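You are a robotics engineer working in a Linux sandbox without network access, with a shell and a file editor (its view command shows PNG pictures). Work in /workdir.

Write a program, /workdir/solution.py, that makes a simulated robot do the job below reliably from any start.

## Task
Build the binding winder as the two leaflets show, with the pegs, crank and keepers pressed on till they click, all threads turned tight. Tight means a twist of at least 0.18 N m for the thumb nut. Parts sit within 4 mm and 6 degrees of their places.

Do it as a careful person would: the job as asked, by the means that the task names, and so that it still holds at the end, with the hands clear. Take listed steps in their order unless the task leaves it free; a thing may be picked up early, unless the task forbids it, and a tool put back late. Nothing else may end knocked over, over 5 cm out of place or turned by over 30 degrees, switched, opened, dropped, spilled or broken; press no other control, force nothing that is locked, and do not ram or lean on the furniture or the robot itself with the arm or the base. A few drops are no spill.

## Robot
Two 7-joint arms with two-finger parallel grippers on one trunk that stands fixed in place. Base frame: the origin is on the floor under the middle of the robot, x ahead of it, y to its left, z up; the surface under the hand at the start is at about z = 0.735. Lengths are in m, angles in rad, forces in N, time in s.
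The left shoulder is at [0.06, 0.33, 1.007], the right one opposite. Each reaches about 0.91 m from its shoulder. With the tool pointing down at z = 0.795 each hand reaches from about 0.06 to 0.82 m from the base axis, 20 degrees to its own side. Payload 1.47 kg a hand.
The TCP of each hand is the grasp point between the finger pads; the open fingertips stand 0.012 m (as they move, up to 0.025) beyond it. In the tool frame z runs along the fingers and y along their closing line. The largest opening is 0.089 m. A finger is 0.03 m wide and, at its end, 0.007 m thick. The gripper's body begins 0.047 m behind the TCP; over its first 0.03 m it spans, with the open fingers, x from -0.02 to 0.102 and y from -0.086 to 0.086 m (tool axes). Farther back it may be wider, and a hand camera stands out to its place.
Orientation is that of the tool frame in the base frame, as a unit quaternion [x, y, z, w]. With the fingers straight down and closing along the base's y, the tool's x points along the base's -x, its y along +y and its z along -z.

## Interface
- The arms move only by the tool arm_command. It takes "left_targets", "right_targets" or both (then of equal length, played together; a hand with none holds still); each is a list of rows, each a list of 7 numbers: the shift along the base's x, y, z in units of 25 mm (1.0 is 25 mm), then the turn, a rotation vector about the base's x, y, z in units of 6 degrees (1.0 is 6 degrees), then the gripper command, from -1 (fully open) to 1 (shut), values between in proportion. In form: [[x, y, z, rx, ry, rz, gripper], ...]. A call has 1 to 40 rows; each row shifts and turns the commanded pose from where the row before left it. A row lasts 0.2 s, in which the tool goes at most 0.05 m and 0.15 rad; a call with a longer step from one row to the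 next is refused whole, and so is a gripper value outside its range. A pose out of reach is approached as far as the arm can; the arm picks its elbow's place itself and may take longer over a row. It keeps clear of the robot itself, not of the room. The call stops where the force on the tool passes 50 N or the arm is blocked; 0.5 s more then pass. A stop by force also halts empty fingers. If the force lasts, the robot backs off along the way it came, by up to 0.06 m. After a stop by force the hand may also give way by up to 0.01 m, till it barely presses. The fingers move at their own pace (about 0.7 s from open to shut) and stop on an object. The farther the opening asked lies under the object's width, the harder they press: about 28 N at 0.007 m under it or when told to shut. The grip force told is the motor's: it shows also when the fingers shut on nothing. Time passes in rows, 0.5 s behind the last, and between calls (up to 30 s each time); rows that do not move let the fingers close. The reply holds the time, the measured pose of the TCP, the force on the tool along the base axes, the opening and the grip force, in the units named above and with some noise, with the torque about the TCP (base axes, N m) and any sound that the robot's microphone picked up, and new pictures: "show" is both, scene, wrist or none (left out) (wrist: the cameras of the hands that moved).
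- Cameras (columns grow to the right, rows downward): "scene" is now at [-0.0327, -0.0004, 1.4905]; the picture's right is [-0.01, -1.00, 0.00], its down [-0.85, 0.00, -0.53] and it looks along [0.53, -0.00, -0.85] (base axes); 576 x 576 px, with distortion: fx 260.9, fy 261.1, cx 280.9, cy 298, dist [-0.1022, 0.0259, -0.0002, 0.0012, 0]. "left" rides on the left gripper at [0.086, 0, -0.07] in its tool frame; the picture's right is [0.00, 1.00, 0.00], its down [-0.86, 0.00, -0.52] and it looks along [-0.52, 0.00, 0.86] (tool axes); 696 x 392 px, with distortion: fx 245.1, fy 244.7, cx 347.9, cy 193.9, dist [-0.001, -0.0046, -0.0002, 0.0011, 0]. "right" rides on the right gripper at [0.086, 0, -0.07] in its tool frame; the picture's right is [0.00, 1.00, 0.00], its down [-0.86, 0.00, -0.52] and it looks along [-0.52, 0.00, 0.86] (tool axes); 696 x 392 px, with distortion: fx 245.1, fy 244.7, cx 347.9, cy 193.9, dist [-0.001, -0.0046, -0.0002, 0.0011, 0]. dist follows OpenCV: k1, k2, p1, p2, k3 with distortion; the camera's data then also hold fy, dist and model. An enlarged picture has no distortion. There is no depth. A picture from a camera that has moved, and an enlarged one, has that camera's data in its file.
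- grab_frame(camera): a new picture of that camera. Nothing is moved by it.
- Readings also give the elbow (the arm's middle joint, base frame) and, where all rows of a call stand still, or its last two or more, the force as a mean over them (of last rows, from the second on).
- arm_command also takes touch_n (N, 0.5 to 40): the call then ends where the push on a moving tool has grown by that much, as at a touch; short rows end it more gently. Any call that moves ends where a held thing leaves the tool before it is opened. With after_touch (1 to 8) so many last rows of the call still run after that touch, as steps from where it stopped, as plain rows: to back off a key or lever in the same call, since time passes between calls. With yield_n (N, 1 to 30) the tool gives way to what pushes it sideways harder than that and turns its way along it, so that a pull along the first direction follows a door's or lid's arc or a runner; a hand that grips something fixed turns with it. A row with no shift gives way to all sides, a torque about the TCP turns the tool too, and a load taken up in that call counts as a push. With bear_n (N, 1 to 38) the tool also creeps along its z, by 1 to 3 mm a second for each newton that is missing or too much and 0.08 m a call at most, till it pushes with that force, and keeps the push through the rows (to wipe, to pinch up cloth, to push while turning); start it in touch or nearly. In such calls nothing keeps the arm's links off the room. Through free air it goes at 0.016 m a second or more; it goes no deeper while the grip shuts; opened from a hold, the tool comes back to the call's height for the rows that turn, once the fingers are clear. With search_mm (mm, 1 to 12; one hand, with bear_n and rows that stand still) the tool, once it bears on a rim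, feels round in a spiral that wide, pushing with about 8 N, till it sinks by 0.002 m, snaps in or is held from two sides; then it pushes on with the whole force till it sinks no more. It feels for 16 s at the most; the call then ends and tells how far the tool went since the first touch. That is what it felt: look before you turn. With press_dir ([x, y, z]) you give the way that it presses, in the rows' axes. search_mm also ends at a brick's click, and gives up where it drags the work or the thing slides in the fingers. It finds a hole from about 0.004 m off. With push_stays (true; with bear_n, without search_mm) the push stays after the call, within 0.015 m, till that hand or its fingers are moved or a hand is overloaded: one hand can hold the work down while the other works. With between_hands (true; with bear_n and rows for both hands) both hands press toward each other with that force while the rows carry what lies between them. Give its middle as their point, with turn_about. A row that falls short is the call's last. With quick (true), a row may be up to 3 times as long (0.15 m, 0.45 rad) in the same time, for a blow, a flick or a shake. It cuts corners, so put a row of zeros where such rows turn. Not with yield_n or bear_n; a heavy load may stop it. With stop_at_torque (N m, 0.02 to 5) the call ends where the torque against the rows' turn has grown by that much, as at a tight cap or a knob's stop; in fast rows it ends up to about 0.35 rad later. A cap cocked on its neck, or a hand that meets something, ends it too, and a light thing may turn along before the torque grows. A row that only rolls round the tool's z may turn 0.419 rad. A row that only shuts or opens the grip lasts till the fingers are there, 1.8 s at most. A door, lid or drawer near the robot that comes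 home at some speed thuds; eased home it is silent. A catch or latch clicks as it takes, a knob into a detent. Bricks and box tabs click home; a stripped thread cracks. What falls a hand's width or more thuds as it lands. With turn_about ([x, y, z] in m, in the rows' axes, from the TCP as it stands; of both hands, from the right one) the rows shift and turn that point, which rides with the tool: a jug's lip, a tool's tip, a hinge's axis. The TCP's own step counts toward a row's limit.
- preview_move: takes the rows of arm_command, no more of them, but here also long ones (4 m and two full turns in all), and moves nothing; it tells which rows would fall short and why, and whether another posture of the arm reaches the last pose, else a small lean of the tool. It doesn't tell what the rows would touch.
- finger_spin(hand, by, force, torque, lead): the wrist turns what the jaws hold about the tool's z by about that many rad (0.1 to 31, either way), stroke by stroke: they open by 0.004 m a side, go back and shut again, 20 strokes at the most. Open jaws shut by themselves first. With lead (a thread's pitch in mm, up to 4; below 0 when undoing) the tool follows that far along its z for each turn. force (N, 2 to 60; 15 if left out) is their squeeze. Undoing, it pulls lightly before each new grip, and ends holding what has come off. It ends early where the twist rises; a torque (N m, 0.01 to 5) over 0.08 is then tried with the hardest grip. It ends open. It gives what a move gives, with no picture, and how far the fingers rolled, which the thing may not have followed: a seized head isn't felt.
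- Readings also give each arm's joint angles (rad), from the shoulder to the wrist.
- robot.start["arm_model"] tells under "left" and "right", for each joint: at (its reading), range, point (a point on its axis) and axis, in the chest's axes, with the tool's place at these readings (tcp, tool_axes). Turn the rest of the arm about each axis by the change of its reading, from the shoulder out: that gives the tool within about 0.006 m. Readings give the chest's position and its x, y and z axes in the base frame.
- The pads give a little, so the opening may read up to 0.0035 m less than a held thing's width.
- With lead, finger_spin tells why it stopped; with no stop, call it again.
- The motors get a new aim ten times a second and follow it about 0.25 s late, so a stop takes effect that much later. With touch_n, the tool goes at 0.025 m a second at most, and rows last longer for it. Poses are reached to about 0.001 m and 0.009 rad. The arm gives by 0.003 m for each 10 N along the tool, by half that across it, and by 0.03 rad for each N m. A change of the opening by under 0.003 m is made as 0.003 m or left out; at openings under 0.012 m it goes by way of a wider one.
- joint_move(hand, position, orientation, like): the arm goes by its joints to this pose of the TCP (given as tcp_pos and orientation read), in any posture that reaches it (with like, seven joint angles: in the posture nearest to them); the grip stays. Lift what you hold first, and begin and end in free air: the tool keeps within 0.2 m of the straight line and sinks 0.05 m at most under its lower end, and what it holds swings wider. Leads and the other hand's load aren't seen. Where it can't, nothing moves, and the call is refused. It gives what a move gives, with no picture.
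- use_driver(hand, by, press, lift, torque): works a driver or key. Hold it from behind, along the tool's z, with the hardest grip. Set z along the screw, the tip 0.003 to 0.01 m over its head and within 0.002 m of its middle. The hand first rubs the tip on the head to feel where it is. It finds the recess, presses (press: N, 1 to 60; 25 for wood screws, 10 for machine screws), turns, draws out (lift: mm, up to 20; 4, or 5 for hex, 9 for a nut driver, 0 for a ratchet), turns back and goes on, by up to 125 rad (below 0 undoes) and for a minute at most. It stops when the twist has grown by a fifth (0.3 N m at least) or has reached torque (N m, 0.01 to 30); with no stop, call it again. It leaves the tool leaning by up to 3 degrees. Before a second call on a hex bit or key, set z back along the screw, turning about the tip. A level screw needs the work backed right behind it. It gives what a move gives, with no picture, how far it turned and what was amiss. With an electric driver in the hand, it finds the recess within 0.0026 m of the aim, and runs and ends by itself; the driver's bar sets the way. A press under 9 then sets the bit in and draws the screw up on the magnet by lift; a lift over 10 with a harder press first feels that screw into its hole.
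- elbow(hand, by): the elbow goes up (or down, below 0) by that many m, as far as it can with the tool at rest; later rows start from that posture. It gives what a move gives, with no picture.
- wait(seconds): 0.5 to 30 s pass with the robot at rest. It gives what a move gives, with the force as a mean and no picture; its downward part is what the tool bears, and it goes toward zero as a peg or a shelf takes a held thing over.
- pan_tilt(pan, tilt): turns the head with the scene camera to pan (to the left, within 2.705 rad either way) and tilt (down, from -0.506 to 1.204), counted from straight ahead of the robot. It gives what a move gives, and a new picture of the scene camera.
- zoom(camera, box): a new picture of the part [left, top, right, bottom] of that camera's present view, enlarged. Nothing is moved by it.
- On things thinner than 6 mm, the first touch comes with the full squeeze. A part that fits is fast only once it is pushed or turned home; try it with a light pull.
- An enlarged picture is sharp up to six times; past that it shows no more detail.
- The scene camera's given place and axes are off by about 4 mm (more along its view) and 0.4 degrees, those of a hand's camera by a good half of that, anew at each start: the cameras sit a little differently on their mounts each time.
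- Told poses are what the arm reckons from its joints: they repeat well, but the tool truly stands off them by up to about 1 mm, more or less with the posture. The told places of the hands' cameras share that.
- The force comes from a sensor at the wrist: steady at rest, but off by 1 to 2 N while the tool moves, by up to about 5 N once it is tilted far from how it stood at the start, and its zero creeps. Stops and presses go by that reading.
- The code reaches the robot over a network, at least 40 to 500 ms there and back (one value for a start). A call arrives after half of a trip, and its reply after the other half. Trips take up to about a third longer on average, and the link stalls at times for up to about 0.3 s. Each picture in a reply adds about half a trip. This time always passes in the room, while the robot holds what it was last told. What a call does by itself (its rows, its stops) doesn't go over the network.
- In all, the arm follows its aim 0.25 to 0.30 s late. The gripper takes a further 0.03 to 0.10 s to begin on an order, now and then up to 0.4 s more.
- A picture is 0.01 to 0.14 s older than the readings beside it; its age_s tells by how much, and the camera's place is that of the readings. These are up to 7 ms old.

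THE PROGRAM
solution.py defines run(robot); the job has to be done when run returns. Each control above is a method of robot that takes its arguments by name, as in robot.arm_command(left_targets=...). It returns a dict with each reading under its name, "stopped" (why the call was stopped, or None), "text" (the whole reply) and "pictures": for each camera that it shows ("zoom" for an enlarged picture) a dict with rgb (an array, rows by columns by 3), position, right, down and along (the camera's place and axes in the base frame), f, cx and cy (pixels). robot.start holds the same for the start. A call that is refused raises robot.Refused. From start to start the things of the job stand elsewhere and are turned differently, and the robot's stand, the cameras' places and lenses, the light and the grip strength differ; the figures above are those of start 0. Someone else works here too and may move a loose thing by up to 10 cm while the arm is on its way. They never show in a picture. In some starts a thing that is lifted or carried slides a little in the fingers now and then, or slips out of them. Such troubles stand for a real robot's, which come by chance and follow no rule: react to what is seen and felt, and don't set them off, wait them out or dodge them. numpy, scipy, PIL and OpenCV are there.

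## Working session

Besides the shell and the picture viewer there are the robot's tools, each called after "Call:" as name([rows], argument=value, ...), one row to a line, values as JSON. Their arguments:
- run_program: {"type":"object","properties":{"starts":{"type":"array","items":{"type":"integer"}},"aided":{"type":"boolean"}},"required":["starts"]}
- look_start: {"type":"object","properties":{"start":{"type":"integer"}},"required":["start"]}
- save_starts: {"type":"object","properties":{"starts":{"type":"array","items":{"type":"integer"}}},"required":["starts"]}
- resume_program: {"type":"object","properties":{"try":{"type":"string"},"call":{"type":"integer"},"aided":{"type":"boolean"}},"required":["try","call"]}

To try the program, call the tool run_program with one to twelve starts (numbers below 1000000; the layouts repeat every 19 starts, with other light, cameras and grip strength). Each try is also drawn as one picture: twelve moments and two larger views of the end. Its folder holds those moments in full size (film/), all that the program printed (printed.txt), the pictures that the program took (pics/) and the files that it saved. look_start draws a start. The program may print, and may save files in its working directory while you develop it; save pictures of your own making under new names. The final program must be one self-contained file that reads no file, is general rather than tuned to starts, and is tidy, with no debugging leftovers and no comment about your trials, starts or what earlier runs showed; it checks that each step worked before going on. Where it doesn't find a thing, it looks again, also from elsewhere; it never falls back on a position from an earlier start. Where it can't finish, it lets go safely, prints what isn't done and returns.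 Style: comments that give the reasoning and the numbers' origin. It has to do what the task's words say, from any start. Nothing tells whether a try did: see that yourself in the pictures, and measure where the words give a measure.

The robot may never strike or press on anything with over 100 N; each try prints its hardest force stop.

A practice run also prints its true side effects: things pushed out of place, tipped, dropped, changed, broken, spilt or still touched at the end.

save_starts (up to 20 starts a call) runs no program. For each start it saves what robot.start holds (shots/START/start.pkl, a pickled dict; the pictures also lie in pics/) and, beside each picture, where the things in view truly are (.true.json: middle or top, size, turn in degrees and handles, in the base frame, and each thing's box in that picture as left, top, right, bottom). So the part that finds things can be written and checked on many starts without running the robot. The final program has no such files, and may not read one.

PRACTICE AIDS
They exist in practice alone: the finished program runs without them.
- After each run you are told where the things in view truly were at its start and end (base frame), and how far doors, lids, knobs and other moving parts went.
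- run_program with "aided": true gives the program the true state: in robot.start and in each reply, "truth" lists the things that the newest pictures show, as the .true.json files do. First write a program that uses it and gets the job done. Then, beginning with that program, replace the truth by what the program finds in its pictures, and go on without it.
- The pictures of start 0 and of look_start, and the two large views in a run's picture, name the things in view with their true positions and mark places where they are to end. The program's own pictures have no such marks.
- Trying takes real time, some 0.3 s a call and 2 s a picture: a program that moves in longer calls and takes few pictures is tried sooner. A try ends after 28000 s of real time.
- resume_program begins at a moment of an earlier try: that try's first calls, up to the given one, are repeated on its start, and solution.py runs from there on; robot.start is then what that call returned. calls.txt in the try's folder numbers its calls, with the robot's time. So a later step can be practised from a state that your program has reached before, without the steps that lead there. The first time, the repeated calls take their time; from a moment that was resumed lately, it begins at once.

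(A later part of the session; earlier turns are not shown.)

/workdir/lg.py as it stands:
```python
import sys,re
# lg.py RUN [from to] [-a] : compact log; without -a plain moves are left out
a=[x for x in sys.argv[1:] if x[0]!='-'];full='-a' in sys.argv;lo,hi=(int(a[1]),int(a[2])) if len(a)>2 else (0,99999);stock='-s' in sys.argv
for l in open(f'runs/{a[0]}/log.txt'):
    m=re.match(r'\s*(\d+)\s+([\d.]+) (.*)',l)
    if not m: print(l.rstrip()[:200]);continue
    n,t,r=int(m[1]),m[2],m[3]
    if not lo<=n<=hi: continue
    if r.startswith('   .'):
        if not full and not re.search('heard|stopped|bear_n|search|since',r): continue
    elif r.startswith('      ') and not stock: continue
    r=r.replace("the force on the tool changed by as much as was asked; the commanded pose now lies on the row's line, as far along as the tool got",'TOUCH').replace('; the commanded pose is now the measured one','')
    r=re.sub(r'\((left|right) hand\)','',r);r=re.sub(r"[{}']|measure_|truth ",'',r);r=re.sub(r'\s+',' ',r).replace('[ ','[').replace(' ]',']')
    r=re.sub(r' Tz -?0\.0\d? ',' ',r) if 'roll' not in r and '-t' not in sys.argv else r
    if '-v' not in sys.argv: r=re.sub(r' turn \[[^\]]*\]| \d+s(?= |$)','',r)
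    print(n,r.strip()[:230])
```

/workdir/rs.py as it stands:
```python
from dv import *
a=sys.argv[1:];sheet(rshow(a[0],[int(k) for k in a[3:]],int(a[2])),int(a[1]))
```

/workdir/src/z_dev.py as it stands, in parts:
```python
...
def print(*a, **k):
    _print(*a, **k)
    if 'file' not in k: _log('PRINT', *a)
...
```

View /workdir/v/a.png

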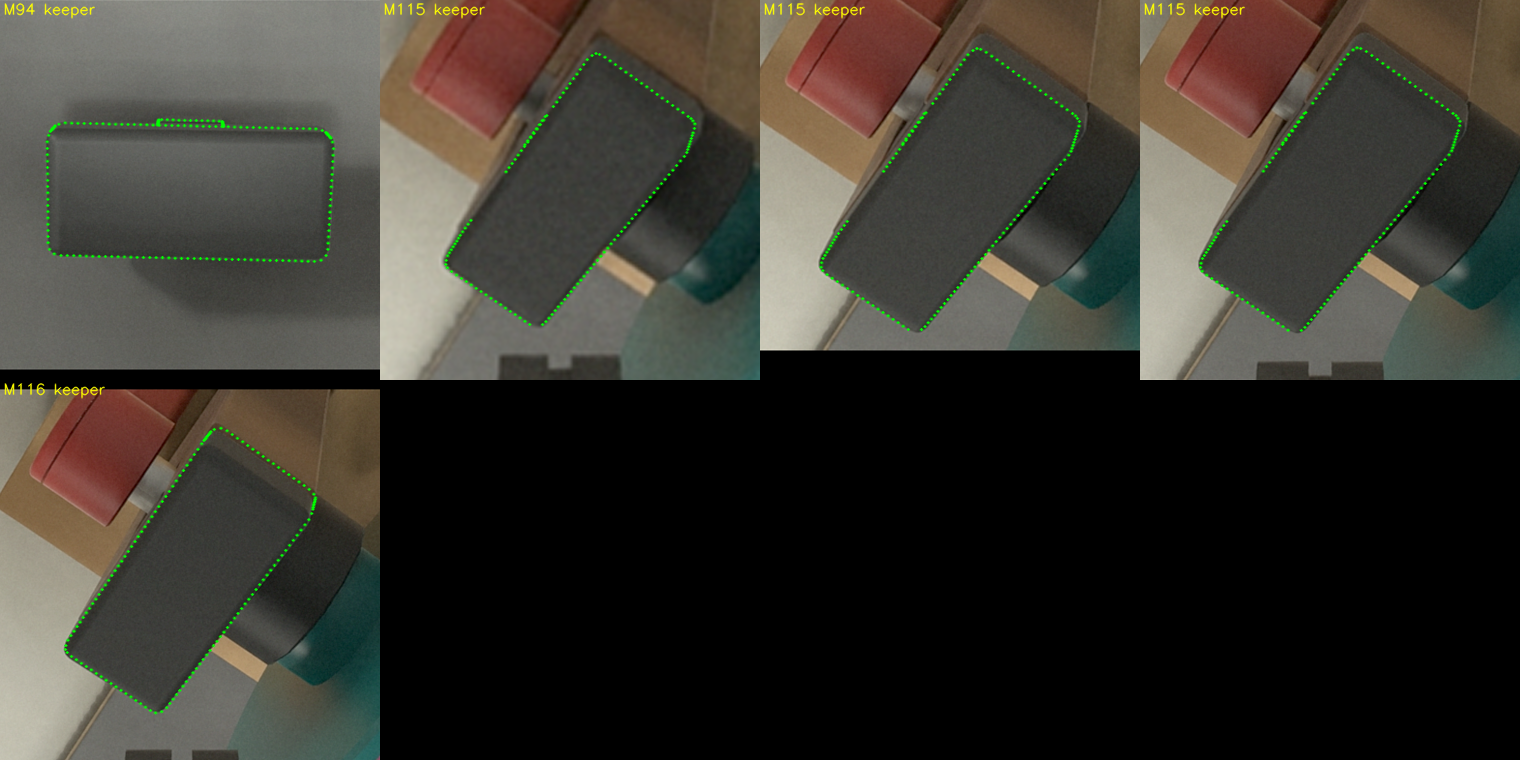

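```bash
cd /workdir && cat > t28.py <<'E'
import glob,re
for f in sorted(glob.glob('runs/0[12][92]_start*/log.txt')):
    L=open(f).read().split('\n');step='';prev=None;out=[]
    for l in L:
        m=re.search(r'STEP (\d+)',l)
        if m: step=m[1]
        m=re.search(r'\. a ([lr]) (\d+) (\{.*?\})? *\[ *([-\d.]+) +([-\d.]+) +([-\d.]+) *\] F \[([-\d.]+), ([-\d.]+), ([-\d.]+)\]',l)
        if m:
            if 'heard' in l and 'snap' in l: out.append(f"s{step}:{float(prev[9]):.0f}>{float(m[9]):.0f}")
            if 'blocked' in l: out.append(f"BLOCK{step}@{prev[1]}({float(prev[4]):.0f},{float(prev[5]):.0f}) {float(prev[9]):.0f}N")
            prev=m
    print(f[5:16],*out)
E
python3 t28.py; sed -n 1,148p src/g_arm.py
```

```text
019_start10 s6:11>14 s7:20>17 s8:22>22 s12:16>18 s13:29>31
019_start2/ s6:22>25
019_start3/ s6:13>15 s7:9>10 s8:22>21
019_start4/ BLOCK5@l(557,-92) -0N s6:12>14 s7:23>22 s8:20>18 s12:14>16 s13:15>20
019_start5/ s6:12>14 s7:12>10 s8:25>23 s12:30>32 s13:26>27
019_start9/ s6:12>14 s7:13>10 s8:14>10 s12:16>17 s13:28>31
022_start33 s6:25>27 s7:22>20 s8:-1>-2 s12:20>22 s13:22>25
022_start38 s6:12>14 s7:19>15 s8:23>20
022_start39 s6:15>18 s7:16>15 s8:23>22 s12:28>31 BLOCK13@l(703,7) 35N BLOCK13@l(704,7) 37N
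022_start44 s6:9>12 s7:25>22 s8:17>14 s12:16>18 s13:23>25
022_start45 s6:16>17 s7:9>11 s8:16>14
022_start46 s6:22>24 s7:24>21 s8:16>13
022_start49 s6:12>15 s7:12>14 s8:12>11 s12:19>21 s13:29>32
022_start50 s6:26>27 s7:22>18 s8:11>10
022_start51
022_start53 s6:19>21 s7:37>33 s8:11>7
022_start54 s6:12>15 s7:27>25 s8:14>13 s12:22>25 s13:18>20
022_start55 s6:26>28 s7:6>10 s8:15>13 s12:24>25 s13:27>28


# ---------------------------------------------------------------------------------------------
# The arms.  Lengths and limits are those of robot.start["arm_model"], with all joints at zero.
# ---------------------------------------------------------------------------------------------

SHOULDER = {"left": np.array([0.06, 0.33, 1.007]), "right": np.array([0.06, -0.33, 1.007])}
SIDE = {"left": 1, "right": -1}
OTHER = {"left": "right", "right": "left"}
JOINT_SIGN = {"left": np.array([-1.0, 1, -1, 1, -1, 1, -1]), "right": np.ones(7)}
JOINT_LOW = np.array([-3.054, -2.024, -3.054, -0.052, -3.054, -1.658, -3.054])
JOINT_HIGH = np.array([3.054, 2.059, 3.054, 3.159, 3.054, 3.106, 3.054])
UPPER_ARM, FOREARM, WRIST = np.array([0.0525, 0, 0.293]), np.array([-0.0775, 0, 0.3425]), np.array([-0.076, 0, 0.2468])
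JOINT_STIFFNESS = np.array([1500, 1500, 1000, 1000, 1000, 800, 800])    # N m/rad, from the tool's drift under a push
STRETCHED = 0.3998              # the elbow's angle when upper arm and forearm are in line
FLANGE_TO_TOOL = np.diag([-1.0, -1, 1])
# Balls that enclose upper arm, elbow, forearm and wrist; arm_balls gives their middles.
BALL_RADII = np.array([0.075, 0.075, 0.075, 0.09, 0.065, 0.055, 0.06, 0.065, 0.05, 0.045])
# Balls (middle, radius) that enclose the trunk with the head, and the column under each shoulder.
TRUNK = np.array([(-0.03, 0, 1.0, 0.16), (-0.03, 0, 1.25, 0.13), (-0.05, 0, 1.47, 0.11)])
COLUMNS = np.array([(*SHOULDER[hand] - UP * depth, 0.085) for hand in HANDS for depth in (0, 0.07, 0.14, 0.21)])
CAMERA_MOUNT = pose(np.c_[EY, unit([-0.8566, 0, -0.516]), unit([-0.516, 0, 0.8566])], (0.0856, 0, -0.07))


def about(axis, angles):
    """Rotations about y (axis 1) or z (axis 2), for an array of angles."""
    i, j = (axis + 1) % 3, (axis + 2) % 3
    R = np.zeros(np.shape(angles) + (3, 3))
    R[..., axis, axis] = 1
    R[..., i, i] = R[..., j, j] = np.cos(angles)
    R[..., j, i] = np.sin(angles)
    R[..., i, j] = -R[..., j, i]
    return R


def links(hand, q):
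    """Each link's rotation, and the places of elbow, wrist and TCP.  q may hold many postures."""
    q = np.asarray(q) * JOINT_SIGN[hand]
    R = list(itertools.accumulate((about(2 - k % 2, q[..., k]) for k in range(7)), np.matmul))
    elbow = SHOULDER[hand] + R[2] @ UPPER_ARM
    wrist = elbow + R[3] @ FOREARM
    return R, elbow, wrist, wrist + R[5] @ WRIST


def tool_at(hand, q):
    R, _, _, tcp = links(hand, q)
    return pose(R[6] @ FLANGE_TO_TOOL, tcp)


def arm_balls(hand, q):
    R, elbow, wrist, tcp = links(hand, q)
    # The housings of elbow and wrist stand out to the arm's outer side.
    at_elbow, at_wrist = (SIDE[hand] * 0.02 * R[k][..., 1] for k in (3, 4))
    upper = [SHOULDER[hand] + (elbow - SHOULDER[hand]) * share for share in (0, 0.33, 0.66)] + [elbow + at_elbow]
    lower = [wrist - R[3][..., 2] * back + out for back, out in ((0.26, at_elbow), (0.17, 0), (0.085, at_wrist), (0, at_wrist))]
    return np.stack(upper + lower + [tcp - R[5][..., 2] * back for back in (0.25, 0.195)], -2)


def postures(hand, T):
    """Postures that reach a tool pose.  With the last joint given, the others follow in closed form."""
    q7 = np.linspace(-2.95, 2.95, 149)
    R6 = T[:3, :3] @ FLANGE_TO_TOOL @ about(2, -q7)
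    to_wrist = T[:3, 3] - R6 @ WRIST - SHOULDER[hand]
    a, b = norm(UPPER_ARM), norm(FOREARM)
    bend = ((to_wrist ** 2).sum(1) - a * a - b * b) / (2 * a * b)
    q4 = STRETCHED + np.arccos(np.clip(bend, -1, 1))
    in_forearm = about(1, -q4) @ UPPER_ARM + FOREARM
    in_wrist = np.einsum("nji,nj->ni", R6, to_wrist)
    ratio = in_forearm[:, 2] / np.maximum(np.hypot(in_wrist[:, 0], in_wrist[:, 2]), 1e-9)
    good = (np.abs(bend) < 0.97) & (np.abs(ratio) < 1)
    q7, R6, to_wrist, q4, in_forearm, in_wrist, ratio = (
        x[good] for x in (q7, R6, to_wrist, q4, in_forearm, in_wrist, ratio))
    found = []
    for wrist_side in (1, -1):
        q6 = np.arctan2(-in_wrist[:, 0], in_wrist[:, 2]) + wrist_side * np.arccos(ratio)
        R5 = R6 @ about(1, -q6)
        v = np.einsum("nji,nj->ni", R5, to_wrist)
        q5 = np.arctan2(0, in_forearm[:, 0]) - np.arctan2(v[:, 1], v[:, 0])
        R3 = R5 @ about(2, -q5) @ about(1, -q4)
        for s in (1, -1):
            found.append(np.c_[np.arctan2(s * R3[:, 1, 2], s * R3[:, 0, 2]), s * np.arccos(np.clip(R3[:, 2, 2], -1, 1)),
                               np.arctan2(s * R3[:, 2, 1], -s * R3[:, 2, 0]), q4, q5, q6, q7])
    Q = wrap(np.vstack(found)) * JOINT_SIGN[hand]
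    return Q[((Q > JOINT_LOW + 0.1) & (Q < JOINT_HIGH - 0.1)).all(1)]


def strain(hand, Q):
    """How awkward postures are: best with the elbow up, untwisted, and away from limits and a stretched arm."""
    room = np.minimum(Q - JOINT_LOW, JOINT_HIGH - Q)
    return (4 * (1.3 - links(hand, Q)[1][..., 2]) + 0.15 * Q[..., 2] ** 2 + 0.06 * Q[..., 4] ** 2 + 0.05 * Q[..., 0] ** 2
            + 4 * (np.maximum(0, 0.45 - room) ** 2).sum(-1) + 3 * np.maximum(0, STRETCHED + 0.7 - Q[..., 3]) ** 2)


def parking(hand, y, yaw, elbow_out):
    """The easiest posture with the hand high up at the robot's side, and the elbow no farther out than given."""
    Q = postures(hand, tool_down((0.33, y, 1.18), yaw))
    Q = Q[SIDE[hand] * links(hand, Q)[1][:, 1] < elbow_out]
    return Q[strain(hand, Q).argmin()]


# Parked here, an arm is out of the other's way and of the head camera's view of the table, and off the wall on the right.
PARKED = {"left": parking("left", 0.38, -35 * DEG, 0.4), "right": parking("right", -0.31, 35 * DEG, 0.295)}


def jacobian(hand, q):
    """The tool's shift and turn for each joint's turn."""
    R, elbow, wrist, tcp = links(hand, q)
    axes = np.array([R[k][:, 2 - k % 2] for k in range(7)]) * JOINT_SIGN[hand][:, None]
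    levers = tcp - np.array([SHOULDER[hand]] * 3 + [elbow, wrist, wrist, tcp])
    return np.hstack([np.cross(axes, levers), axes]).T


def give(hand, q, force):
    """The shift and turn by which the arm yields to a force: in its joints, and as the task says in its tool."""
    J, R = jacobian(hand, q), tool_at(hand, q)[:3, :3]
    in_tool = R @ (np.array([0.15, 0.15, 0.3]) * MM * (force @ R))
    return J / JOINT_STIFFNESS @ J[:3].T @ force + np.r_[in_tool, 0, 0, 0]


def follow(hand, q, T):
    """The posture near q that reaches a nearby tool pose; None if that runs into a limit."""
    for _ in range(12):
        R, _, _, tcp = links(hand, q)
        miss = np.r_[T[:3, 3] - tcp, 0.3 * cv2.Rodrigues(T[:3, :3] @ FLANGE_TO_TOOL @ R[6].T)[0].ravel()]
        if norm(miss) < 0.5 * MM:
            inside = (q > JOINT_LOW + 0.08).all() and (q < JOINT_HIGH - 0.08).all()
            return q if inside and q[3] > STRETCHED + 0.22 else None
        J = jacobian(hand, q) * np.repeat([1, 0.3], 3)[:, None]
        step = J.T @ np.linalg.solve(J @ J.T + 1e-4 * np.eye(6), miss)
        q = q + step * min(1, 0.4 / norm(step))
    return None


# ---------------------------------------------------------------------------------------------
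# The grippers
# ---------------------------------------------------------------------------------------------

FULL_OPENING = 0.0888


def fingertip(width):
    """How far the fingertips stand beyond the TCP: they swing forward on 55 mm links as they close."""
    return 0.012 + np.sqrt(0.055 ** 2 - (0.035465 - (FULL_OPENING - width) / 2) ** 2) - 0.042039


class Hull:
    """Convex pieces, each with a margin, packed for testing many points at once."""
```

```bash
cd /workdir && python3 lg.py 022_start39 738 764 -a -s | cut -c1-170 | grep -v -E "^75[0-6] (base|block|peg|upright|reel)"; python3 lg.py 022_start39 | grep -n -B12 -A3 "braking" | cut -c1-170
```

```text
738 M92 standing reel True share 0.54 moved [-0.6 0.2 -0.8] seat off [-0. 1.1 -0.8] | off [-0.2 -0.2 -0.2] tilt 90.8/90 yaw -96.2/87.0
738 STEP 12 press the first keeper on real 2996
738 PLAN M93 keeper l w44 tilt15 az41 c0.1 short0 open60 care1 -> l w44 tilt16 az-5 c0.5 short0 open60 care1 seat real 3011
738 TAKE keeper
739 . j l 0 [553.9 147.6 891.7] F [-0.7, 0.2, 0.0] w 56.2 dq 0.01
740 . j l 0 [439.8 207.9 853.9] F [0.0, 0.1, 0.0] w 56.2 dq 0.01
741 . a l 2 [440.1 207.8 854.1] F [-0.2, 0.0, -0.2] w 60.1
742 M94 refind keeper True share 0.63 moved [-0.7 -0.3 0.1] | off [-0.7 0. -0.] tilt 0.2/0 yaw 39.9/41.0
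743 . a l 1 [439. 207.8 854.8] F [-0.1, 0.2, 0.6] w 60.1
744 . a l 4 [446. 213.2 820.4] F [-0.2, 0.3, 0.0] w 60.1
745 . a l 2 [446.3 213.6 820.7] F [-0.7, 0.2, 0.0] w 60.1
746 . a l 9 touch_n: 6 [454.4 219.5 780.8] F [-0.4, 0.3, 0.1] w 60.1
747 . a l 3 touch_n: 4 [455.8 221.7 778.] F [-0.4, -0.1, 0.0] w 60.1
748 . a l 1 [455.7 221.5 778.1] F [-0.4, -0.1, -0.1] w 0.0
748 PRINT Trying again: the fingers did not close on the keeper as meant
749 . a l 7 [442.8 210.9 836.] F [-0.1, 0.6, 0.4] w 0.0
749 TAKE_STOCK
750 . j l 0 [330.1 380. 1180.3] F [-0.4, 0.3, -0.1] w 0.0 dq 0.03
756 M95 refind base True share 0.69 moved [0.9 0.2 -0.4] | off [-0.2 0.1 0.1] tilt 0.1/0 yaw -2.4/-3.0
756 M96 refind block True share 0.86 moved [0.3 -0.1 -0.7]
756 keeper [401.7 160.9 753.9] | off [-0.3 -0.1 -0.1] tilt 0.0/0 yaw 41.0/41.0
756 keeper [402.7 306.4 753.9] | off [-0.3 0.4 -0.1] tilt 0.0/0 yaw 49.3/-131.0
756 PLAN M97 keeper l w44 tilt15 az-131 c0.1 short0 open60 care1 -> l w44 tilt15 az-3 c0.5 short0 open60 care1 seat real 3084
756 TAKE keeper
757 . j l 0 [419.7 356.3 1024.3] F [-0.2, 0.2, 0.4] w 0.0 dq 0.02
758 . j l 0 [423.5 330.5 854.3] F [-0.2, 0.5, -0.1] w 0.0 dq 0.0
759 . a l 2 [423.6 330.4 854.2] F [-0.3, 0.5, 0.0] w 60.1
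760 M98 refind keeper True share 0.87 moved [0.2 0.3 0.] | off [-0.1 0.7 -0.1] tilt 0.2/0 yaw 48.6/-131.0
761 . a l 1 [423.7 330.4 854.2] F [-0.1, 0.4, 0.0] w 60.1
762 . a l 4 [417.7 324.3 821.] F [-0.1, -0.2, 0.3] w 60.1
763 . a l 2 [417.5 322.9 821.3] F [-0.2, 0.1, 0.3] w 60.1
764 . a l 2 [418. 323. 820.] F [-0.1, 0.0, 0.3] w 60.1
53-212 M27 load nut share 0.82 moved [-1.1 0.3 1.1] | off [0.7 -2.4 -0.7] tilt 2.2/1 yaw -1.0/-60.0
54-212 M28 flat block share 0.90 moved [0.5 -0.1 -0.] | off [0.1 -1.1 -0.2] tilt 0.3/0 yaw 89.9/-90.0
55-212 M29 standing axle+disc True share 0.66 moved [-0.5 0.5 -0.] seat off [0.1 0.8 -0.6] | off [0. -1.4 -0.8] tilt 0.6/0 yaw -107.0/-179.0
56-218 . a r 21 touch_n: 4 [604.6 -240.2 866.3] F [0.6, 1.0, 0.1] w 28.9 stopped in row 20 : TOUCH
57-222 M30 standing nut True share 0.80 moved [-0.2 0.1 0.9] seat off [0. 0. 0.5] | off [0.2 -0.6 -0.3] tilt 0.5/0 yaw -0.6/-60.0
58-222 STEP 5 turn the thumb nut tight real 1072
59-222 SCREW_NUT axle+disc nut
60-227 M31 flat block share 0.83 moved [-0.1 0.6 0.6] | off [-0. -0.5 0.4] tilt 0.2/0 yaw 89.8/-90.0
61-227 M32 standing axle+disc True share 0.63 moved [-0.2 -1. -0.4] seat off [-1.9 1.3 -1.] | off [-0. -0.7 -0.7] tilt 1.3/0 yaw -108.9/-178.0
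62-227 M33 standing nut True share 0.81 moved [0.5 0.1 -1.3] seat off [-0.3 0.7 8.3] | off [1.1 -0.2 -1.4] tilt 1.3/0 yaw -0.4/-60.0
63-292 . a r 15 stop_at_torque: 0.1 [605.7 -243.3 859.6] F [0.0, 0.6, 0.1] w 30.8 stopped in row 5 : the torque grew by the amount asked
64-319 . a r 15 stop_at_torque: 0.1 [607.2 -242.5 860.7] F [-0.6, 0.4, 0.6] w 28.9 stopped in row 5 : the torque grew by the amount asked
65:330 PRINT Trying again: the braking fingers do not find the disc
66-333 TAKE_STOCK
67-343 M34 refind base True share 0.92 moved [0.2 -0.4 0.] | off [-0.2 -0.9 0.1] tilt 0.1/0 yaw -2.5/-2.0
68-343 M35 refind block True share 0.76 moved [3.2 -8.4 -0.3]
```

```bash
cd /workdir && python3 lg.py 022_start39 228 400 -a -t | cut -c1-150 | awk 'NR<16 || (NR>56 && NR<108)' | sed 's/the torque grew by the amount asked/TORQUE/'
```

```text
228 . a r 4 [607.2 -241.8 894.2] F [0.4, 0.8, -0.4] Tz 0.01 w 44.9
229 . a r 2 [607.1 -241.7 894.3] F [0.5, 0.9, -0.5] Tz 0.01 w 44.9
230 . a r 2 [605.7 -241.7 895.5] F [0.5, 0.8, -0.3] Tz 0.01 w 44.9
231 . a r 2 [606.6 -241.3 895.5] F [0.1, 0.9, -0.7] Tz 0.0 w 44.9
232 . a r 9 touch_n: 6 [606.1 -241.2 859.8] F [0.4, 0.9, -0.2] Tz 0.01 w 44.9
233 . a r 1 [606.4 -241.2 860.] F [0.7, 1.0, -0.2] Tz 0.01 w 30.8
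234 . a r 2 [604.8 -241.2 859.9] F [-0.5, 0.7, 0.5] Tz 0.01 w 30.8
235 . a l 1 [330.2 379.6 1179.9] F [0.1, -0.1, 0.1] Tz -0.01 w 0.0
236 . j l 0 [635.6 130.4 1019.5] F [0.0, 0.0, -0.4] Tz -0.07 w 0.0 dq 0.08
237 . j l 0 [526.7 -162.4 833.4] F [-0.4, 0.0, -1.1] Tz -0.04 w 0.0 dq 0.03
238 . a l 4 [548.5 -184.4 817.3] F [-0.3, 0.0, -0.8] Tz -0.05 w 0.0
239 . a l 2 [548.5 -184.2 817.6] F [0.0, -0.2, -0.8] Tz -0.05 w 0.0
240 . a l 2 [548.9 -183.8 818.] F [0.2, 0.0, -0.9] Tz -0.08 w 0.0
241 . a l 2 [548.7 -184.8 818.] F [-0.2, 0.2, -0.8] Tz -0.07 w 0.0
242 . a l 11 touch_n: 5 [563.8 -199.7 806.1] F [-0.2, 0.1, -0.6] Tz -0.05 w 0.0
284 . a r 15 stop_at_torque: 0.1 [604. -241.3 858.6] F [-0.7, -0.2, -0.4] Tz 0.02 w 30.4
285 . a l 2 [564.1 -200.6 807.] F [-0.2, -0.2, -0.4] Tz -0.03 w 0.0
286 . a r 18 [605.4 -241.6 859.8] F [0.4, 0.5, -0.1] Tz 0.02 w 30.8
287 . a l 3 [563.2 -199.5 804.] F [-0.4, 0.0, -0.8] Tz -0.02 w 0.0
288 . a l 3 [563.4 -199.5 799.9] F [0.1, 0.0, -0.6] Tz -0.08 w 0.0
289 . a l 3 [563.2 -198.2 796.8] F [-0.4, 0.0, -0.1] Tz -0.04 w 0.0
290 . a l 3 [563.8 -198.9 796.5] F [-2.7, 3.1, 3.4] Tz 0.0 w 0.0
291 . a l 3 [563.8 -198.8 796.1] F [-3.1, 2.7, 4.8] Tz -0.02 w 0.0
292 . a r 15 stop_at_torque: 0.1 [605.7 -243.3 859.6] F [0.0, 0.6, 0.1] Tz 0.02 w 30.8 stopped in row 5 : TORQUE
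293 . a l 2 [564.4 -199.5 805.7] F [-0.5, -0.1, -1.1] Tz -0.01 w 0.0
294 . a r 9 [605.5 -241.1 859.4] F [0.1, 0.4, -0.2] Tz 0.01 w 30.8
295 . a l 3 [564.3 -199.4 802.] F [-0.1, -0.3, -1.0] Tz -0.02 w 0.0
296 . a l 3 [563.3 -198.3 799.3] F [-0.3, -0.1, -0.8] Tz -0.01 w 0.0
297 . a l 3 [563.2 -199.3 795.9] F [-0.5, 0.1, 0.9] Tz -0.08 w 0.0
298 . a l 3 [563.4 -199.2 794.1] F [-1.3, 1.0, 1.7] Tz -0.03 w 0.0
299 . a l 3 [563.4 -199.1 793.6] F [-2.6, 2.1, 4.7] Tz -0.02 w 0.0
300 . a l 3 [563.6 -199.3 792.9] F [-2.9, 2.7, 7.9] Tz -0.03 w 0.0
301 . a l 3 [564.2 -199.5 792.] F [-3.1, 2.8, 10.6] Tz 0.0 w 0.0
302 . a l 3 [562.8 -198.5 788.8] F [-1.8, 1.9, 10.0] Tz -0.05 w 0.0
303 . a l 3 [563. -198.8 788.8] F [-4.3, 4.0, 14.0] Tz -0.02 w 0.0
304 . a r 3 [605. -240.9 859.3] F [0.8, 0.9, -0.6] Tz 0.01 w 30.8
305 . a r 3 [605.3 -240.9 859.3] F [1.2, 0.9, -0.4] Tz 0.03 w 30.8
306 . a r 3 [605.9 -240.9 859.3] F [2.3, 0.3, -0.4] Tz 0.04 w 30.8
307 . a r 3 [605.7 -240.7 859.3] F [3.0, 0.5, -0.4] Tz 0.08 w 30.8
308 . a r 3 [605.7 -240.7 859.5] F [2.8, 1.6, -0.4] Tz 0.03 w 30.8
309 . a r 3 [606.2 -241.3 859.5] F [3.7, 1.4, -0.5] Tz 0.08 w 30.8
310 . a r 3 [606. -241.4 859.7] F [3.9, 0.6, -0.6] Tz 0.06 w 30.8
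311 . a l 4 [563.4 -198.9 803.9] F [0.1, 0.1, -1.2] Tz -0.08 w 0.0
312 . a r 7 [605.7 -240.7 860.3] F [0.5, 0.7, -0.4] Tz 0.0 w 28.9
313 . a l 3 [563.1 -199.1 800.8] F [-0.1, 0.0, -0.7] Tz -0.06 w 0.0
314 . a l 3 [563.4 -199.1 797.7] F [-0.3, -0.2, -0.3] Tz -0.02 w 0.0
315 . a l 3 [563.4 -199. 794.5] F [-0.5, 0.0, -1.0] Tz -0.01 w 0.0
316 . a l 3 [563.7 -199.3 790.6] F [-0.1, -0.2, -1.1] Tz -0.03 w 0.0
317 . a l 3 [563.7 -199.2 789.1] F [0.0, -0.2, 1.6] Tz -0.04 w 0.0
318 . a l 3 [563.6 -199.2 789.] F [-2.3, 2.3, 6.9] Tz -0.04 w 0.0
319 . a r 15 stop_at_torque: 0.1 [607.2 -242.5 860.7] F [-0.6, 0.4, 0.6] Tz -0.01 w 28.9 stopped in row 5 : TORQUE
320 . a l 3 [565. -200.9 807.5] F [0.0, -0.3, 0.0] Tz -0.02 w 0.0
321 . a r 8 [605.4 -241. 859.9] F [0.9, 0.3, 0.0] Tz 0.0 w 30.8
322 . a l 3 [564.4 -199.7 804.4] F [-0.1, -0.2, -0.7] Tz -0.03 w 0.0
323 . a l 3 [563.2 -198.8 800.5] F [0.1, 0.1, -0.4] Tz -0.07 w 0.0
324 . a l 3 [563.2 -199. 797.8] F [0.0, 0.4, -0.9] Tz -0.09 w 0.0
325 . a l 3 [564.2 -200.1 794.3] F [0.0, -0.1, -0.6] Tz -0.05 w 0.0
326 . a l 3 [563.1 -198.6 791.5] F [-0.1, -0.2, -0.7] Tz -0.02 w 0.0
327 . a l 3 [563.2 -198.9 788.7] F [-0.2, -0.2, 1.3] Tz -0.02 w 0.0
328 . a l 3 [563.2 -199. 788.6] F [-3.2, 2.3, 5.9] Tz -0.03 w 0.0
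329 . a l 3 [563.4 -199.1 788.6] F [-3.7, 3.5, 10.1] Tz -0.01 w 0.0
330 . a l 3 [563.4 -199.1 788.5] F [-3.0, 2.8, 12.5] Tz -0.04 w 0.0
330 PRINT Trying again: the braking fingers do not find the disc
331 . a l 7 [525.8 -160.8 806.7] F [-0.4, -0.4, -0.5] Tz 0.01 w 0.0
332 . a r 1 [605.4 -241. 859.9] F [0.4, 0.8, -0.4] Tz 0.0 w 41.0
333 . a r 7 [603.4 -240.4 919.6] F [0.6, 0.8, -0.4] Tz 0.0 w 41.0
```

```bash
cd /workdir && cat > t29.py <<'E'
import glob,re,sys
for f in sorted(glob.glob(sys.argv[1] if len(sys.argv)>1 else 'runs/0[12][92]_start*/log.txt')):
    L=open(f).read();
    if 'STEP 6' not in L: continue
    L=L[L.index('STEP 5'):L.index('STEP 6')].split('\n');last={};out=[];tz=[]
    for l in L:
        m=re.search(r'\. a ([lr]) (\d+) (\{.*?\})? *\[ *([-\d.]+) +([-\d.]+) +([-\d.]+) *\] F \[([-\d.]+), ([-\d.]+), ([-\d.]+)\] Tz ([-\d.]+)',l)
        if m:
            if m[3] and 'torque' in m[3]:
                p=last['l' if m[1]=='r' else 'r'];out.append(f"{float(p[6])-790:.0f}/{(float(p[7])**2+float(p[8])**2)**.5:.0f}"+('*' if 'stopped' in l else ''));tz=[]
            elif m[2]=='3' and out and float(re.search(r' w ([\d.]+)',l)[1])>20: tz.append(m[10])
            last[m[1]]=m
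        m=re.search(r'(measure_flat|refind) block.*moved (\[.*?\])',l)
        if m: out.append('block'+re.sub(r'\s+',' ',m[2]))
        if 'PRINT' in l: out.append('SETBACK')
    print(f[5:16],*out,'T',*tz)
E
python3 t29.py
```

```text
019_start10 block[ 0.2 0.1 -0.1] 10/2 10/2 10/0 10/0 10/1 10/1 10/1 10/2* block[ 2. -2.8 -0.2] T 0.24 0.31
019_start2/ block[-0. -0.1 -0.1] 11/1 11/1 11/0 10/2 11/0 10/2 10/0 10/2* block[-1.9 -2.9 0. ] T 0.21 0.26 0.29
019_start3/ block[ 0.7 -0.9 0.3] 11/2 10/1 11/1 10/3 11/2 11/1 10/1 10/1* block[-0.7 -1.6 0.1] T 0.18 0.26 0.28
019_start4/ block[ 0.1 -0.4 0.3] SETBACK block[ 0.9 -0.2 0. ] block[ 0.2 -0.1 -0.2] 11/1 11/0 11/0 10/2 10/3 11/2 10/1 10/3* block[ 0.2 -3.7 0.1] T 0.23 0.27 0.31
019_start5/ block[ 0.3 0.3 -0.1] 10/1 10/2 10/2 10/2 10/2 10/2 10/2 10/2* block[-0.1 -2.9 0. ] T 0.19 0.25 0.31
019_start9/ block[-0.1 -0.7 0.3] 9/3 9/5 9/5 9/4 9/6 9/4 9/5 9/5* block[ 2.1 -3.7 0. ] T 0.26 0.37
022_start33 block[0.2 0.3 0. ] 10/1 11/3 11/1 10/3 10/1 11/1 11/2 10/3* block[2.7 2.7 0.3] T 0.09 0.03 0.17 0.32
022_start38 block[-0.3 -0.1 0.1] 10/1 11/1 11/1 11/1 10/1 11/2 11/1 10/3* block[ 3. -1.5 -0.2] T 0.18 0.1 -0.01 0.25 0.36
022_start39 block[-0.1 0.6 0.6] 10/1 11/4 10/2 11/4 10/4 10/4 10/1 6/4* -1/3* SETBACK block[ 3.2 -8.4 -0.3] block[0.3 0.6 0. ] 10/2* block[ 1.1 -1.7 0.3] T 0.33
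022_start44 block[ 0.2 -0.4 0.3] 11/2 11/1 10/2 11/1 10/2 10/2 11/1 10/1* block[0.6 4.3 0.3] T 0.29 0.24 0.2 0.16 0.05 0.34
022_start45 block[-0.2 0.9 0.6] 11/0 11/2 11/2 11/3 10/2 11/1 11/2 11/2* block[ 4.2 -2.7 -0.3] T 0.07 0.01 0.29 0.36
022_start46 block[1.6 1.5 0.4] SETBACK block[-0.1 -0.5 -0.1] block[-0. 0.5 -0. ] 10/2 11/2 11/1 11/2 11/2 11/3 11/1 11/2* block[ 2.8 -4.3 -0.1] T 0.09 0.13 0.22 0.28 0.36
022_start49 block[ 0. -1.1 -0.2] 10/3 10/1 10/2 10/2 10/2 10/2 10/2 8/2* block[-3.5 -1. -0.1] T 0.3
022_start50 block[-0.7 -0.8 -0.1] 10/2 10/0 10/1 10/2 10/1 10/1 10/0 10/1* block[-1.1 -1.3 -0. ] T 0.23 0.3
022_start53 block[0.6 4. 0.5] 11/2 10/1 11/1 10/1 11/1 11/2 11/1 11/3* block[ 4.3 4.4 -0.1] T 0.22 0.31
022_start54 block[1.3 4.1 0.6] 11/2 11/2 11/0 11/2 11/1 11/1 11/2 10/2* block[ 6.8 -7.5 -0.1] T 0.22 0.25 0.21 0.17 0.11 0.05 0.32
022_start55 block[0.7 1. 0.8] 11/1 10/1 10/2 11/1 11/1 10/2 10/1 10/0* block[-1.2 -2.6 -0. ] T 0.23 0.29 0.29 0.28 0.28 0.3
```

```bash
cd /workdir && python3 lg.py 022_start46 | grep -E "PRINT|STEP|REFUSED" | cut -c1-140 | uniq -f1 -c | head -50; python3 lg.py 022_start46 | grep -m2 -B6 "short of the peg" | cut -c1-200
```

```text
      1 0 STEP 0 find the parts real 0
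      1 38 STEP 1 stand the axle in the rest block real 533
      1 67 STEP 2 slide the roll on real 604
      1 102 STEP 3 slide the disc on real 743
      1 136 STEP 4 put the thumb nut on real 835
      1 172 STEP 5 turn the thumb nut tight real 925
      1 195 PRINT Trying again: no way was found for the left arm
      1 295 STEP 6 press the crank on real 1700
      1 360 STEP 7 press the left peg in real 1866
      1 422 STEP 8 press the right peg in real 2020
      1 434 PRINT Trying again: the fingers did not close on the peg as meant
      6 457 PRINT Trying again: the fingers met something short of the peg
      1 669 STEP 9 set the left upright in real 2868
      1 700 STEP 10 set the right upright in real 2939
      1 728 STEP 11 lay the reel into the forks real 3004
      1 743 REFUSED joint_move joint_move was refused: it found no way there; nothing moved [0.248, 0.307, 0.138, 1.754, 0.115, 0.89, 2.47] [0.424, 
      1 745 REFUSED joint_move joint_move was refused: it found no way there; nothing moved [0.183, -0.264, 0.211, 2.136, -0.182, 0.148, 1.717] [0.4
      1 757 PRINT Trying again: the reel cannot be put on as it is held
     10 766 PRINT Trying again: there is no place to put the reel down
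      1 846 PRINT Stopped, because the reel could not be put in its place. Not done: lay the reel into the forks, press the first keeper on, press t
443 TAKE peg
447 M65 refind peg True share 0.57 moved [-0.5 -0.6 0.1] | off [-1. 0.2 0.2] tilt 87.8/88 yaw 22.8/-154.0
447 PLAN M66 peg l w12 tilt32 az-64 c2.9 short0 open19 care1 -> l w12 tilt33 az-50 c0.6 short0 open28 care1 stopover real 2146
447 TAKE peg
451 M67 refind peg True share 0.88 moved [0.4 0.1 -0.] | off [-0.6 0.3 0.1] tilt 87.8/88 yaw 23.0/-154.0
457 . a l 9 touch_n: 6 [715.8 42. 774.1] F [0.8, 0.4, 0.9] w 28.0 stopped in row 9 : TOUCH
457 PRINT Trying again: the fingers met something short of the peg
--
466 TAKE peg
470 M71 refind peg True share 0.80 moved [0.2 -0.9 -0.] | off [-0.2 -0.1 0.1] tilt 88.0/88 yaw 23.0/-154.0
470 PLAN M72 peg l w12 tilt32 az-64 c4.2 short0 open19 care1 -> l w12 tilt33 az-50 c0.6 short0 open28 care1 stopover real 2250
470 TAKE peg
474 M73 refind peg True share 0.88 moved [-0.8 0.7 0.1] | off [-1. 0.6 0.2] tilt 87.8/88 yaw 22.9/-154.0
480 . a l 9 touch_n: 6 [715.5 40.8 774.2] F [0.6, 0.6, 0.8] w 28.0 stopped in row 9 : TOUCH
480 PRINT Trying again: the fingers met something short of the peg
```

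```bash
cd /workdir && python3 lg.py 022_start46 422 457 -a | cut -c1-170| grep -v "^4[34]. M6[234]"; python3 lg.py 022_start46 481 669 | grep -E "PLAN|TOUCH|INSERT|SET_D" | cut -c1-150 | head -30; python3 lg.py 022_start46 172 196 -a | cut -c1-150; python3 rs.py 022_start46 2 600 61 67
```

```text
422 M57 standing peg True share 0.67 moved [-0.7 0.4 -5.5] seat off [0. 0. 3.6] | off [1. 0.2 3.4] tilt 1.0/1 yaw 90.7/131.0
422 STEP 8 press the right peg in real 2020
422 PLAN M58 peg l w12 tilt43 az-54 c1.8 short0 open19 care1 -> l w12 tilt45 az33 c1.9 short0 open28 care1 seat real 2021
422 TAKE peg
423 . j l 0 [681.7 72.5 826.3] F [0.6, 0.8, -0.3] w 0.0 dq 0.01
424 . a l 2 [680.7 73. 826.1] F [0.3, 0.9, -0.1] w 18.8
425 M59 refind peg True share 0.58 moved [-0.7 -0. 0.1] | off [-0.5 -0.3 0.1] tilt 87.8/88 yaw 22.6/-145.0
425 PLAN M60 peg l w12 tilt32 az-72 c1.9 short0 open19 care1 -> l w12 tilt33 az-115 c0.7 short0 open28 care1 stopover real 2032
425 TAKE peg
426 . j l 0 [628. 107.8 935.8] F [0.4, 0.6, 0.5] w 18.8 dq 0.0
427 . j l 0 [702.9 78.4 834.8] F [0.3, 0.9, 0.0] w 18.8 dq 0.02
428 . a l 2 [702.8 78.5 835.3] F [-0.1, 1.0, 0.0] w 18.8
429 M61 refind peg True share 0.92 moved [0.3 0. 0.] | off [-0.3 -0.3 0.2] tilt 87.8/88 yaw 22.8/-145.0
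430 . a l 1 [701.7 78.5 835.2] F [0.6, 1.0, -0.1] w 28.0
431 . a l 4 [708.2 60.6 805.4] F [0.6, 0.9, -0.2] w 28.0
432 . a l 9 touch_n: 6 [716.7 41.1 772.4] F [0.0, 1.9, 2.9] w 28.0
433 . a l 4 touch_n: 4 [716.6 40.8 772.4] F [0.6, 0.8, 0.8] w 28.0 stopped in row 3 : TOUCH
434 . a l 1 [716.4 40.9 775.5] F [0.6, 1.2, 1.5] w 0.0 stopped in row 1 : the held thing left the tool
434 PRINT Trying again: the fingers did not close on the peg as meant
435 . a l 7 [705.6 71.8 825.7] F [0.3, 1.3, 0.1] w 0.0
435 TAKE_STOCK
436 . j l 0 [587.3 233.1 1058.2] F [1.2, 0.7, 0.4] w 0.0 dq 0.04
437 . j l 0 [330.3 380. 1180.6] F [0.6, 0.7, 0.2] w 0.0 dq 0.03
443 PLAN M64 peg l w12 tilt43 az-53 c3.4 short0 open19 care1 -> l w12 tilt43 az-30 c0.6 short0 open28 care1 stopover real 2110
443 TAKE peg
444 . j l 0 [591.6 171.5 1073.2] F [0.3, 1.0, 0.1] w 0.0 dq 0.04
445 . j l 0 [683.1 72.7 825.9] F [0.7, 0.4, 0.3] w 0.0 dq 0.02
446 . a l 2 [683. 72.9 825.8] F [0.9, 0.7, 0.0] Tz -0.12 w 18.8
447 M65 refind peg True share 0.57 moved [-0.5 -0.6 0.1] | off [-1. 0.2 0.2] tilt 87.8/88 yaw 22.8/-154.0
447 PLAN M66 peg l w12 tilt32 az-64 c2.9 short0 open19 care1 -> l w12 tilt33 az-50 c0.6 short0 open28 care1 stopover real 2146
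447 TAKE peg
448 . j l 0 [623.4 105.8 935.2] F [0.7, 0.6, 0.2] w 18.8 dq 0.01
449 . j l 0 [698.3 75.7 835.4] F [0.3, 0.6, 0.0] w 18.8 dq 0.02
450 . a l 2 [698.1 76. 835.7] F [0.8, 0.4, 0.0] w 18.8
451 M67 refind peg True share 0.88 moved [0.4 0.1 -0.] | off [-0.6 0.3 0.1] tilt 87.8/88 yaw 23.0/-154.0
452 . a l 1 [698. 76. 834.3] F [0.9, 0.3, -0.4] w 28.0
453 . a l 4 [705.8 59.8 805.7] F [1.1, 0.8, 0.0] Tz -0.1 w 28.0
454 . a l 2 [705.9 59.8 805.7] F [0.6, 0.7, 0.4] w 28.0
455 . a l 2 [705.9 59.8 805.7] F [0.8, 0.6, 0.3] w 28.0
456 . a l 2 [705.7 58.7 805.4] F [0.1, 0.9, 0.0] w 28.0
457 . a l 9 touch_n: 6 [715.8 42. 774.1] F [0.8, 0.4, 0.9] w 28.0 stopped in row 9 : TOUCH
457 PRINT Trying again: the fingers met something short of the peg
489 PLAN M76 peg l w12 tilt43 az-53 c3.3 short0 open19 care1 -> l w12 tilt45 az33 c1.9 short0 open28 care1 seat real 2307
493 PLAN M78 peg l w12 tilt32 az-65 c5.3 short0 open19 care1 -> l w12 tilt33 az-50 c0.6 short0 open28 care1 stopover real 2328
503 . a l 9 touch_n: 6 [715.8 41.3 774.] F [0.7, 0.7, 0.4] w 28.0 stopped in row 9 : TOUCH
512 PLAN M82 peg l w12 tilt43 az-53 c3.3 short0 open19 care1 -> l w12 tilt45 az33 c1.9 short0 open28 care1 seat real 2384
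516 PLAN M84 peg l w12 tilt32 az-64 c6.4 short0 open19 care1 -> l w12 tilt33 az-50 c0.6 short0 open28 care1 stopover real 2413
526 . a l 9 touch_n: 6 [716.9 41.1 773.9] F [2.2, 0.3, 2.4] w 27.7 stopped in row 9 : TOUCH
535 PLAN M88 peg l w12 tilt43 az-53 c3.3 short0 open19 care1 -> l w12 tilt45 az33 c1.9 short0 open28 care1 seat real 2482
539 PLAN M90 peg l w12 tilt32 az-63 c7.3 short0 open19 care1 -> l w12 tilt33 az-50 c0.6 short0 open28 care1 stopover real 2509
558 PLAN M94 peg l w12 tilt43 az-53 c3.3 short0 open19 care1 -> l w12 tilt45 az33 c1.9 short0 open28 care1 seat real 2564
562 PLAN M96 peg l w12 tilt32 az-63 c8.2 short0 open19 care1 -> l w12 tilt33 az-50 c0.6 short0 open28 care1 stopover real 2585
572 . a l 9 touch_n: 6 [714.2 41.6 774.4] F [0.5, 0.9, 0.6] w 28.0 stopped in row 9 : TOUCH
581 PLAN M100 peg r w12 tilt24 az95 c1.5 short0 open28 care1 -> r w12 tilt8 az-98 c0.6 short0 open28 care1 stopover real 2647
586 PLAN M102 peg r w12 tilt17 az72 c2.8 short0 open28 care0.4 -> r w12 tilt15 az37 c0.5 short0 open28 care0.4 stopover real 2679
597 . a r 5 touch_n: 4 [715.9 32.1 771.4] F [0.8, 1.3, 1.1] w 27.7 stopped in row 5 : TOUCH
599 SET_DOWN
610 PLAN M105 peg l w12 tilt15 az-22 c0.5 short0 open28 care1 -> l w12 tilt75 az48 c1.4 short6 open28 care1 seat real 2732
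624 INSERT peg
642 . a l 16 touch_n: 4 [415.6 195.5 801.2] F [0.5, 0.6, -0.5] w 11.5 stopped in row 10 : TOUCH
643 . a l 8 touch_n: 7 [415.5 195.3 799.6] F [0.3, 0.2, -2.7] w 11.5 stopped in row 4 : TOUCH
644 . a l 6 touch_n: 7 [415.3 195.1 796.5] F [0.5, 0.3, -1.0] w 11.5 stopped in row 6 : TOUCH
659 . a l 11 touch_n: 3 [431.6 212.5 843.3] F [0.3, 1.2, 0.2] w 0.0 stopped in row 8 : TOUCH
669 PLAN M113 upright l w20 tilt0 az16 c0.0 short0 open36 care1 -> l w20 tilt0 az-73 c0.0 short0 open36 care1 seat real 2871
172 M26 standing nut True share 0.88 moved [0.8 1.9 0.3] seat off [0.7 -0.9 1.8] | off [-0.4 -0.3 -0.2] tilt 1.1/0 yaw -159.4/-129.0
172 STEP 5 turn the thumb nut tight real 925
172 SCREW_NUT axle+disc nut
173 . j l 0 [329.8 380.2 1179.4] F [0.0, 0.2, 0.0] w 44.8 dq 0.04
174 . j r 0 [504.4 -236.4 1100.] F [-0.4, -0.1, 0.0] w 40.3 dq 0.01
175 . j r 0 [604.1 -89.5 929.3] F [-0.6, -0.1, -0.2] w 40.3 dq 0.02
176 . a r 2 [604.3 -90.1 929.5] F [-0.4, 0.2, -0.2] w 43.7
179 M27 flat block share 0.77 moved [1.6 1.5 0.4] | off [-0.1 0.5 0.2] tilt 0.3/0 yaw 90.2/-90.0
179 M28 standing axle+disc True share 0.76 moved [0.6 -1. 0.5] seat off [0.4 -0.7 -1.2] | off [1.5 0. -1.1] tilt 0.8/0 yaw 109.6/112.0
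179 M29 standing nut True share 0.78 moved [-1.1 -1. -2.5] seat off [-0.1 0.2 8.3] | off [1.6 0.1 -1.8] tilt 1.1/0 yaw -160.0/-129.0
180 . a r 4 [608.7 -87.2 894.6] F [-0.7, 0.0, 0.0] w 43.7
181 . a r 2 [608.7 -87.4 894.6] F [-0.8, 0.0, 0.1] w 43.7
182 . a r 9 touch_n: 6 [607.6 -88.1 859.4] F [-0.7, 0.0, 0.2] w 43.7
183 . a r 1 [607.6 -88. 859.5] F [-0.7, -0.1, 0.2] w 30.8
184 . a r 2 [605.4 -88.1 859.7] F [0.0, 0.0, 0.1] w 30.8
185 . a l 1 [329.9 379.9 1180.4] F [0.1, 0.2, -0.5] w 0.0
186 . a l 2 [330.1 379.8 1210.3] F [0.3, 0.8, 0.4] w 0.0
187 . a l 2 [329.9 380.1 1240.2] F [0.1, 0.6, -0.2] w 0.0
188 . a l 2 [329.5 379.9 1270.3] F [0.2, 0.3, -0.5] w 0.0
189 . a l 2 [329.7 380.2 1300.1] F [0.2, 0.7, -0.1] w 0.0
190 . a l 2 [329.7 380. 1329.6] F [0.1, 0.4, -0.5] w 0.0
191 . a l 2 [330. 380.1 1360.8] F [0.0, 0.6, -0.1] w 0.0
192 . a l 2 [329.9 380.2 1378.1] F [0.3, 1.0, -0.1] w 0.0 left hand out of reach, approached as far as the arm can: row 2 (row 2: the arm is stretched
193 . a l 2 [329.7 380.3 1377.9] F [-0.1, 0.7, -0.1] w 0.0 left hand out of reach, approached as far as the arm can: row 1 (row 1: the arm is stretche
194 . a l 2 [328.8 380.2 1377.9] F [0.0, 0.4, -0.2] w 0.0 left hand out of reach, approached as far as the arm can: row 1 (row 1: the arm is stretched
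195 . a l 2 [328.7 380.2 1377.9] F [-0.1, 0.5, -0.3] w 0.0 left hand out of reach, approached as far as the arm can: row 1 (row 1: the arm is stretche
195 PRINT Trying again: no way was found for the left arm
196 . a r 1 [605.3 -88.2 859.7] F [-0.4, 0.0, 0.3] w 40.3
```

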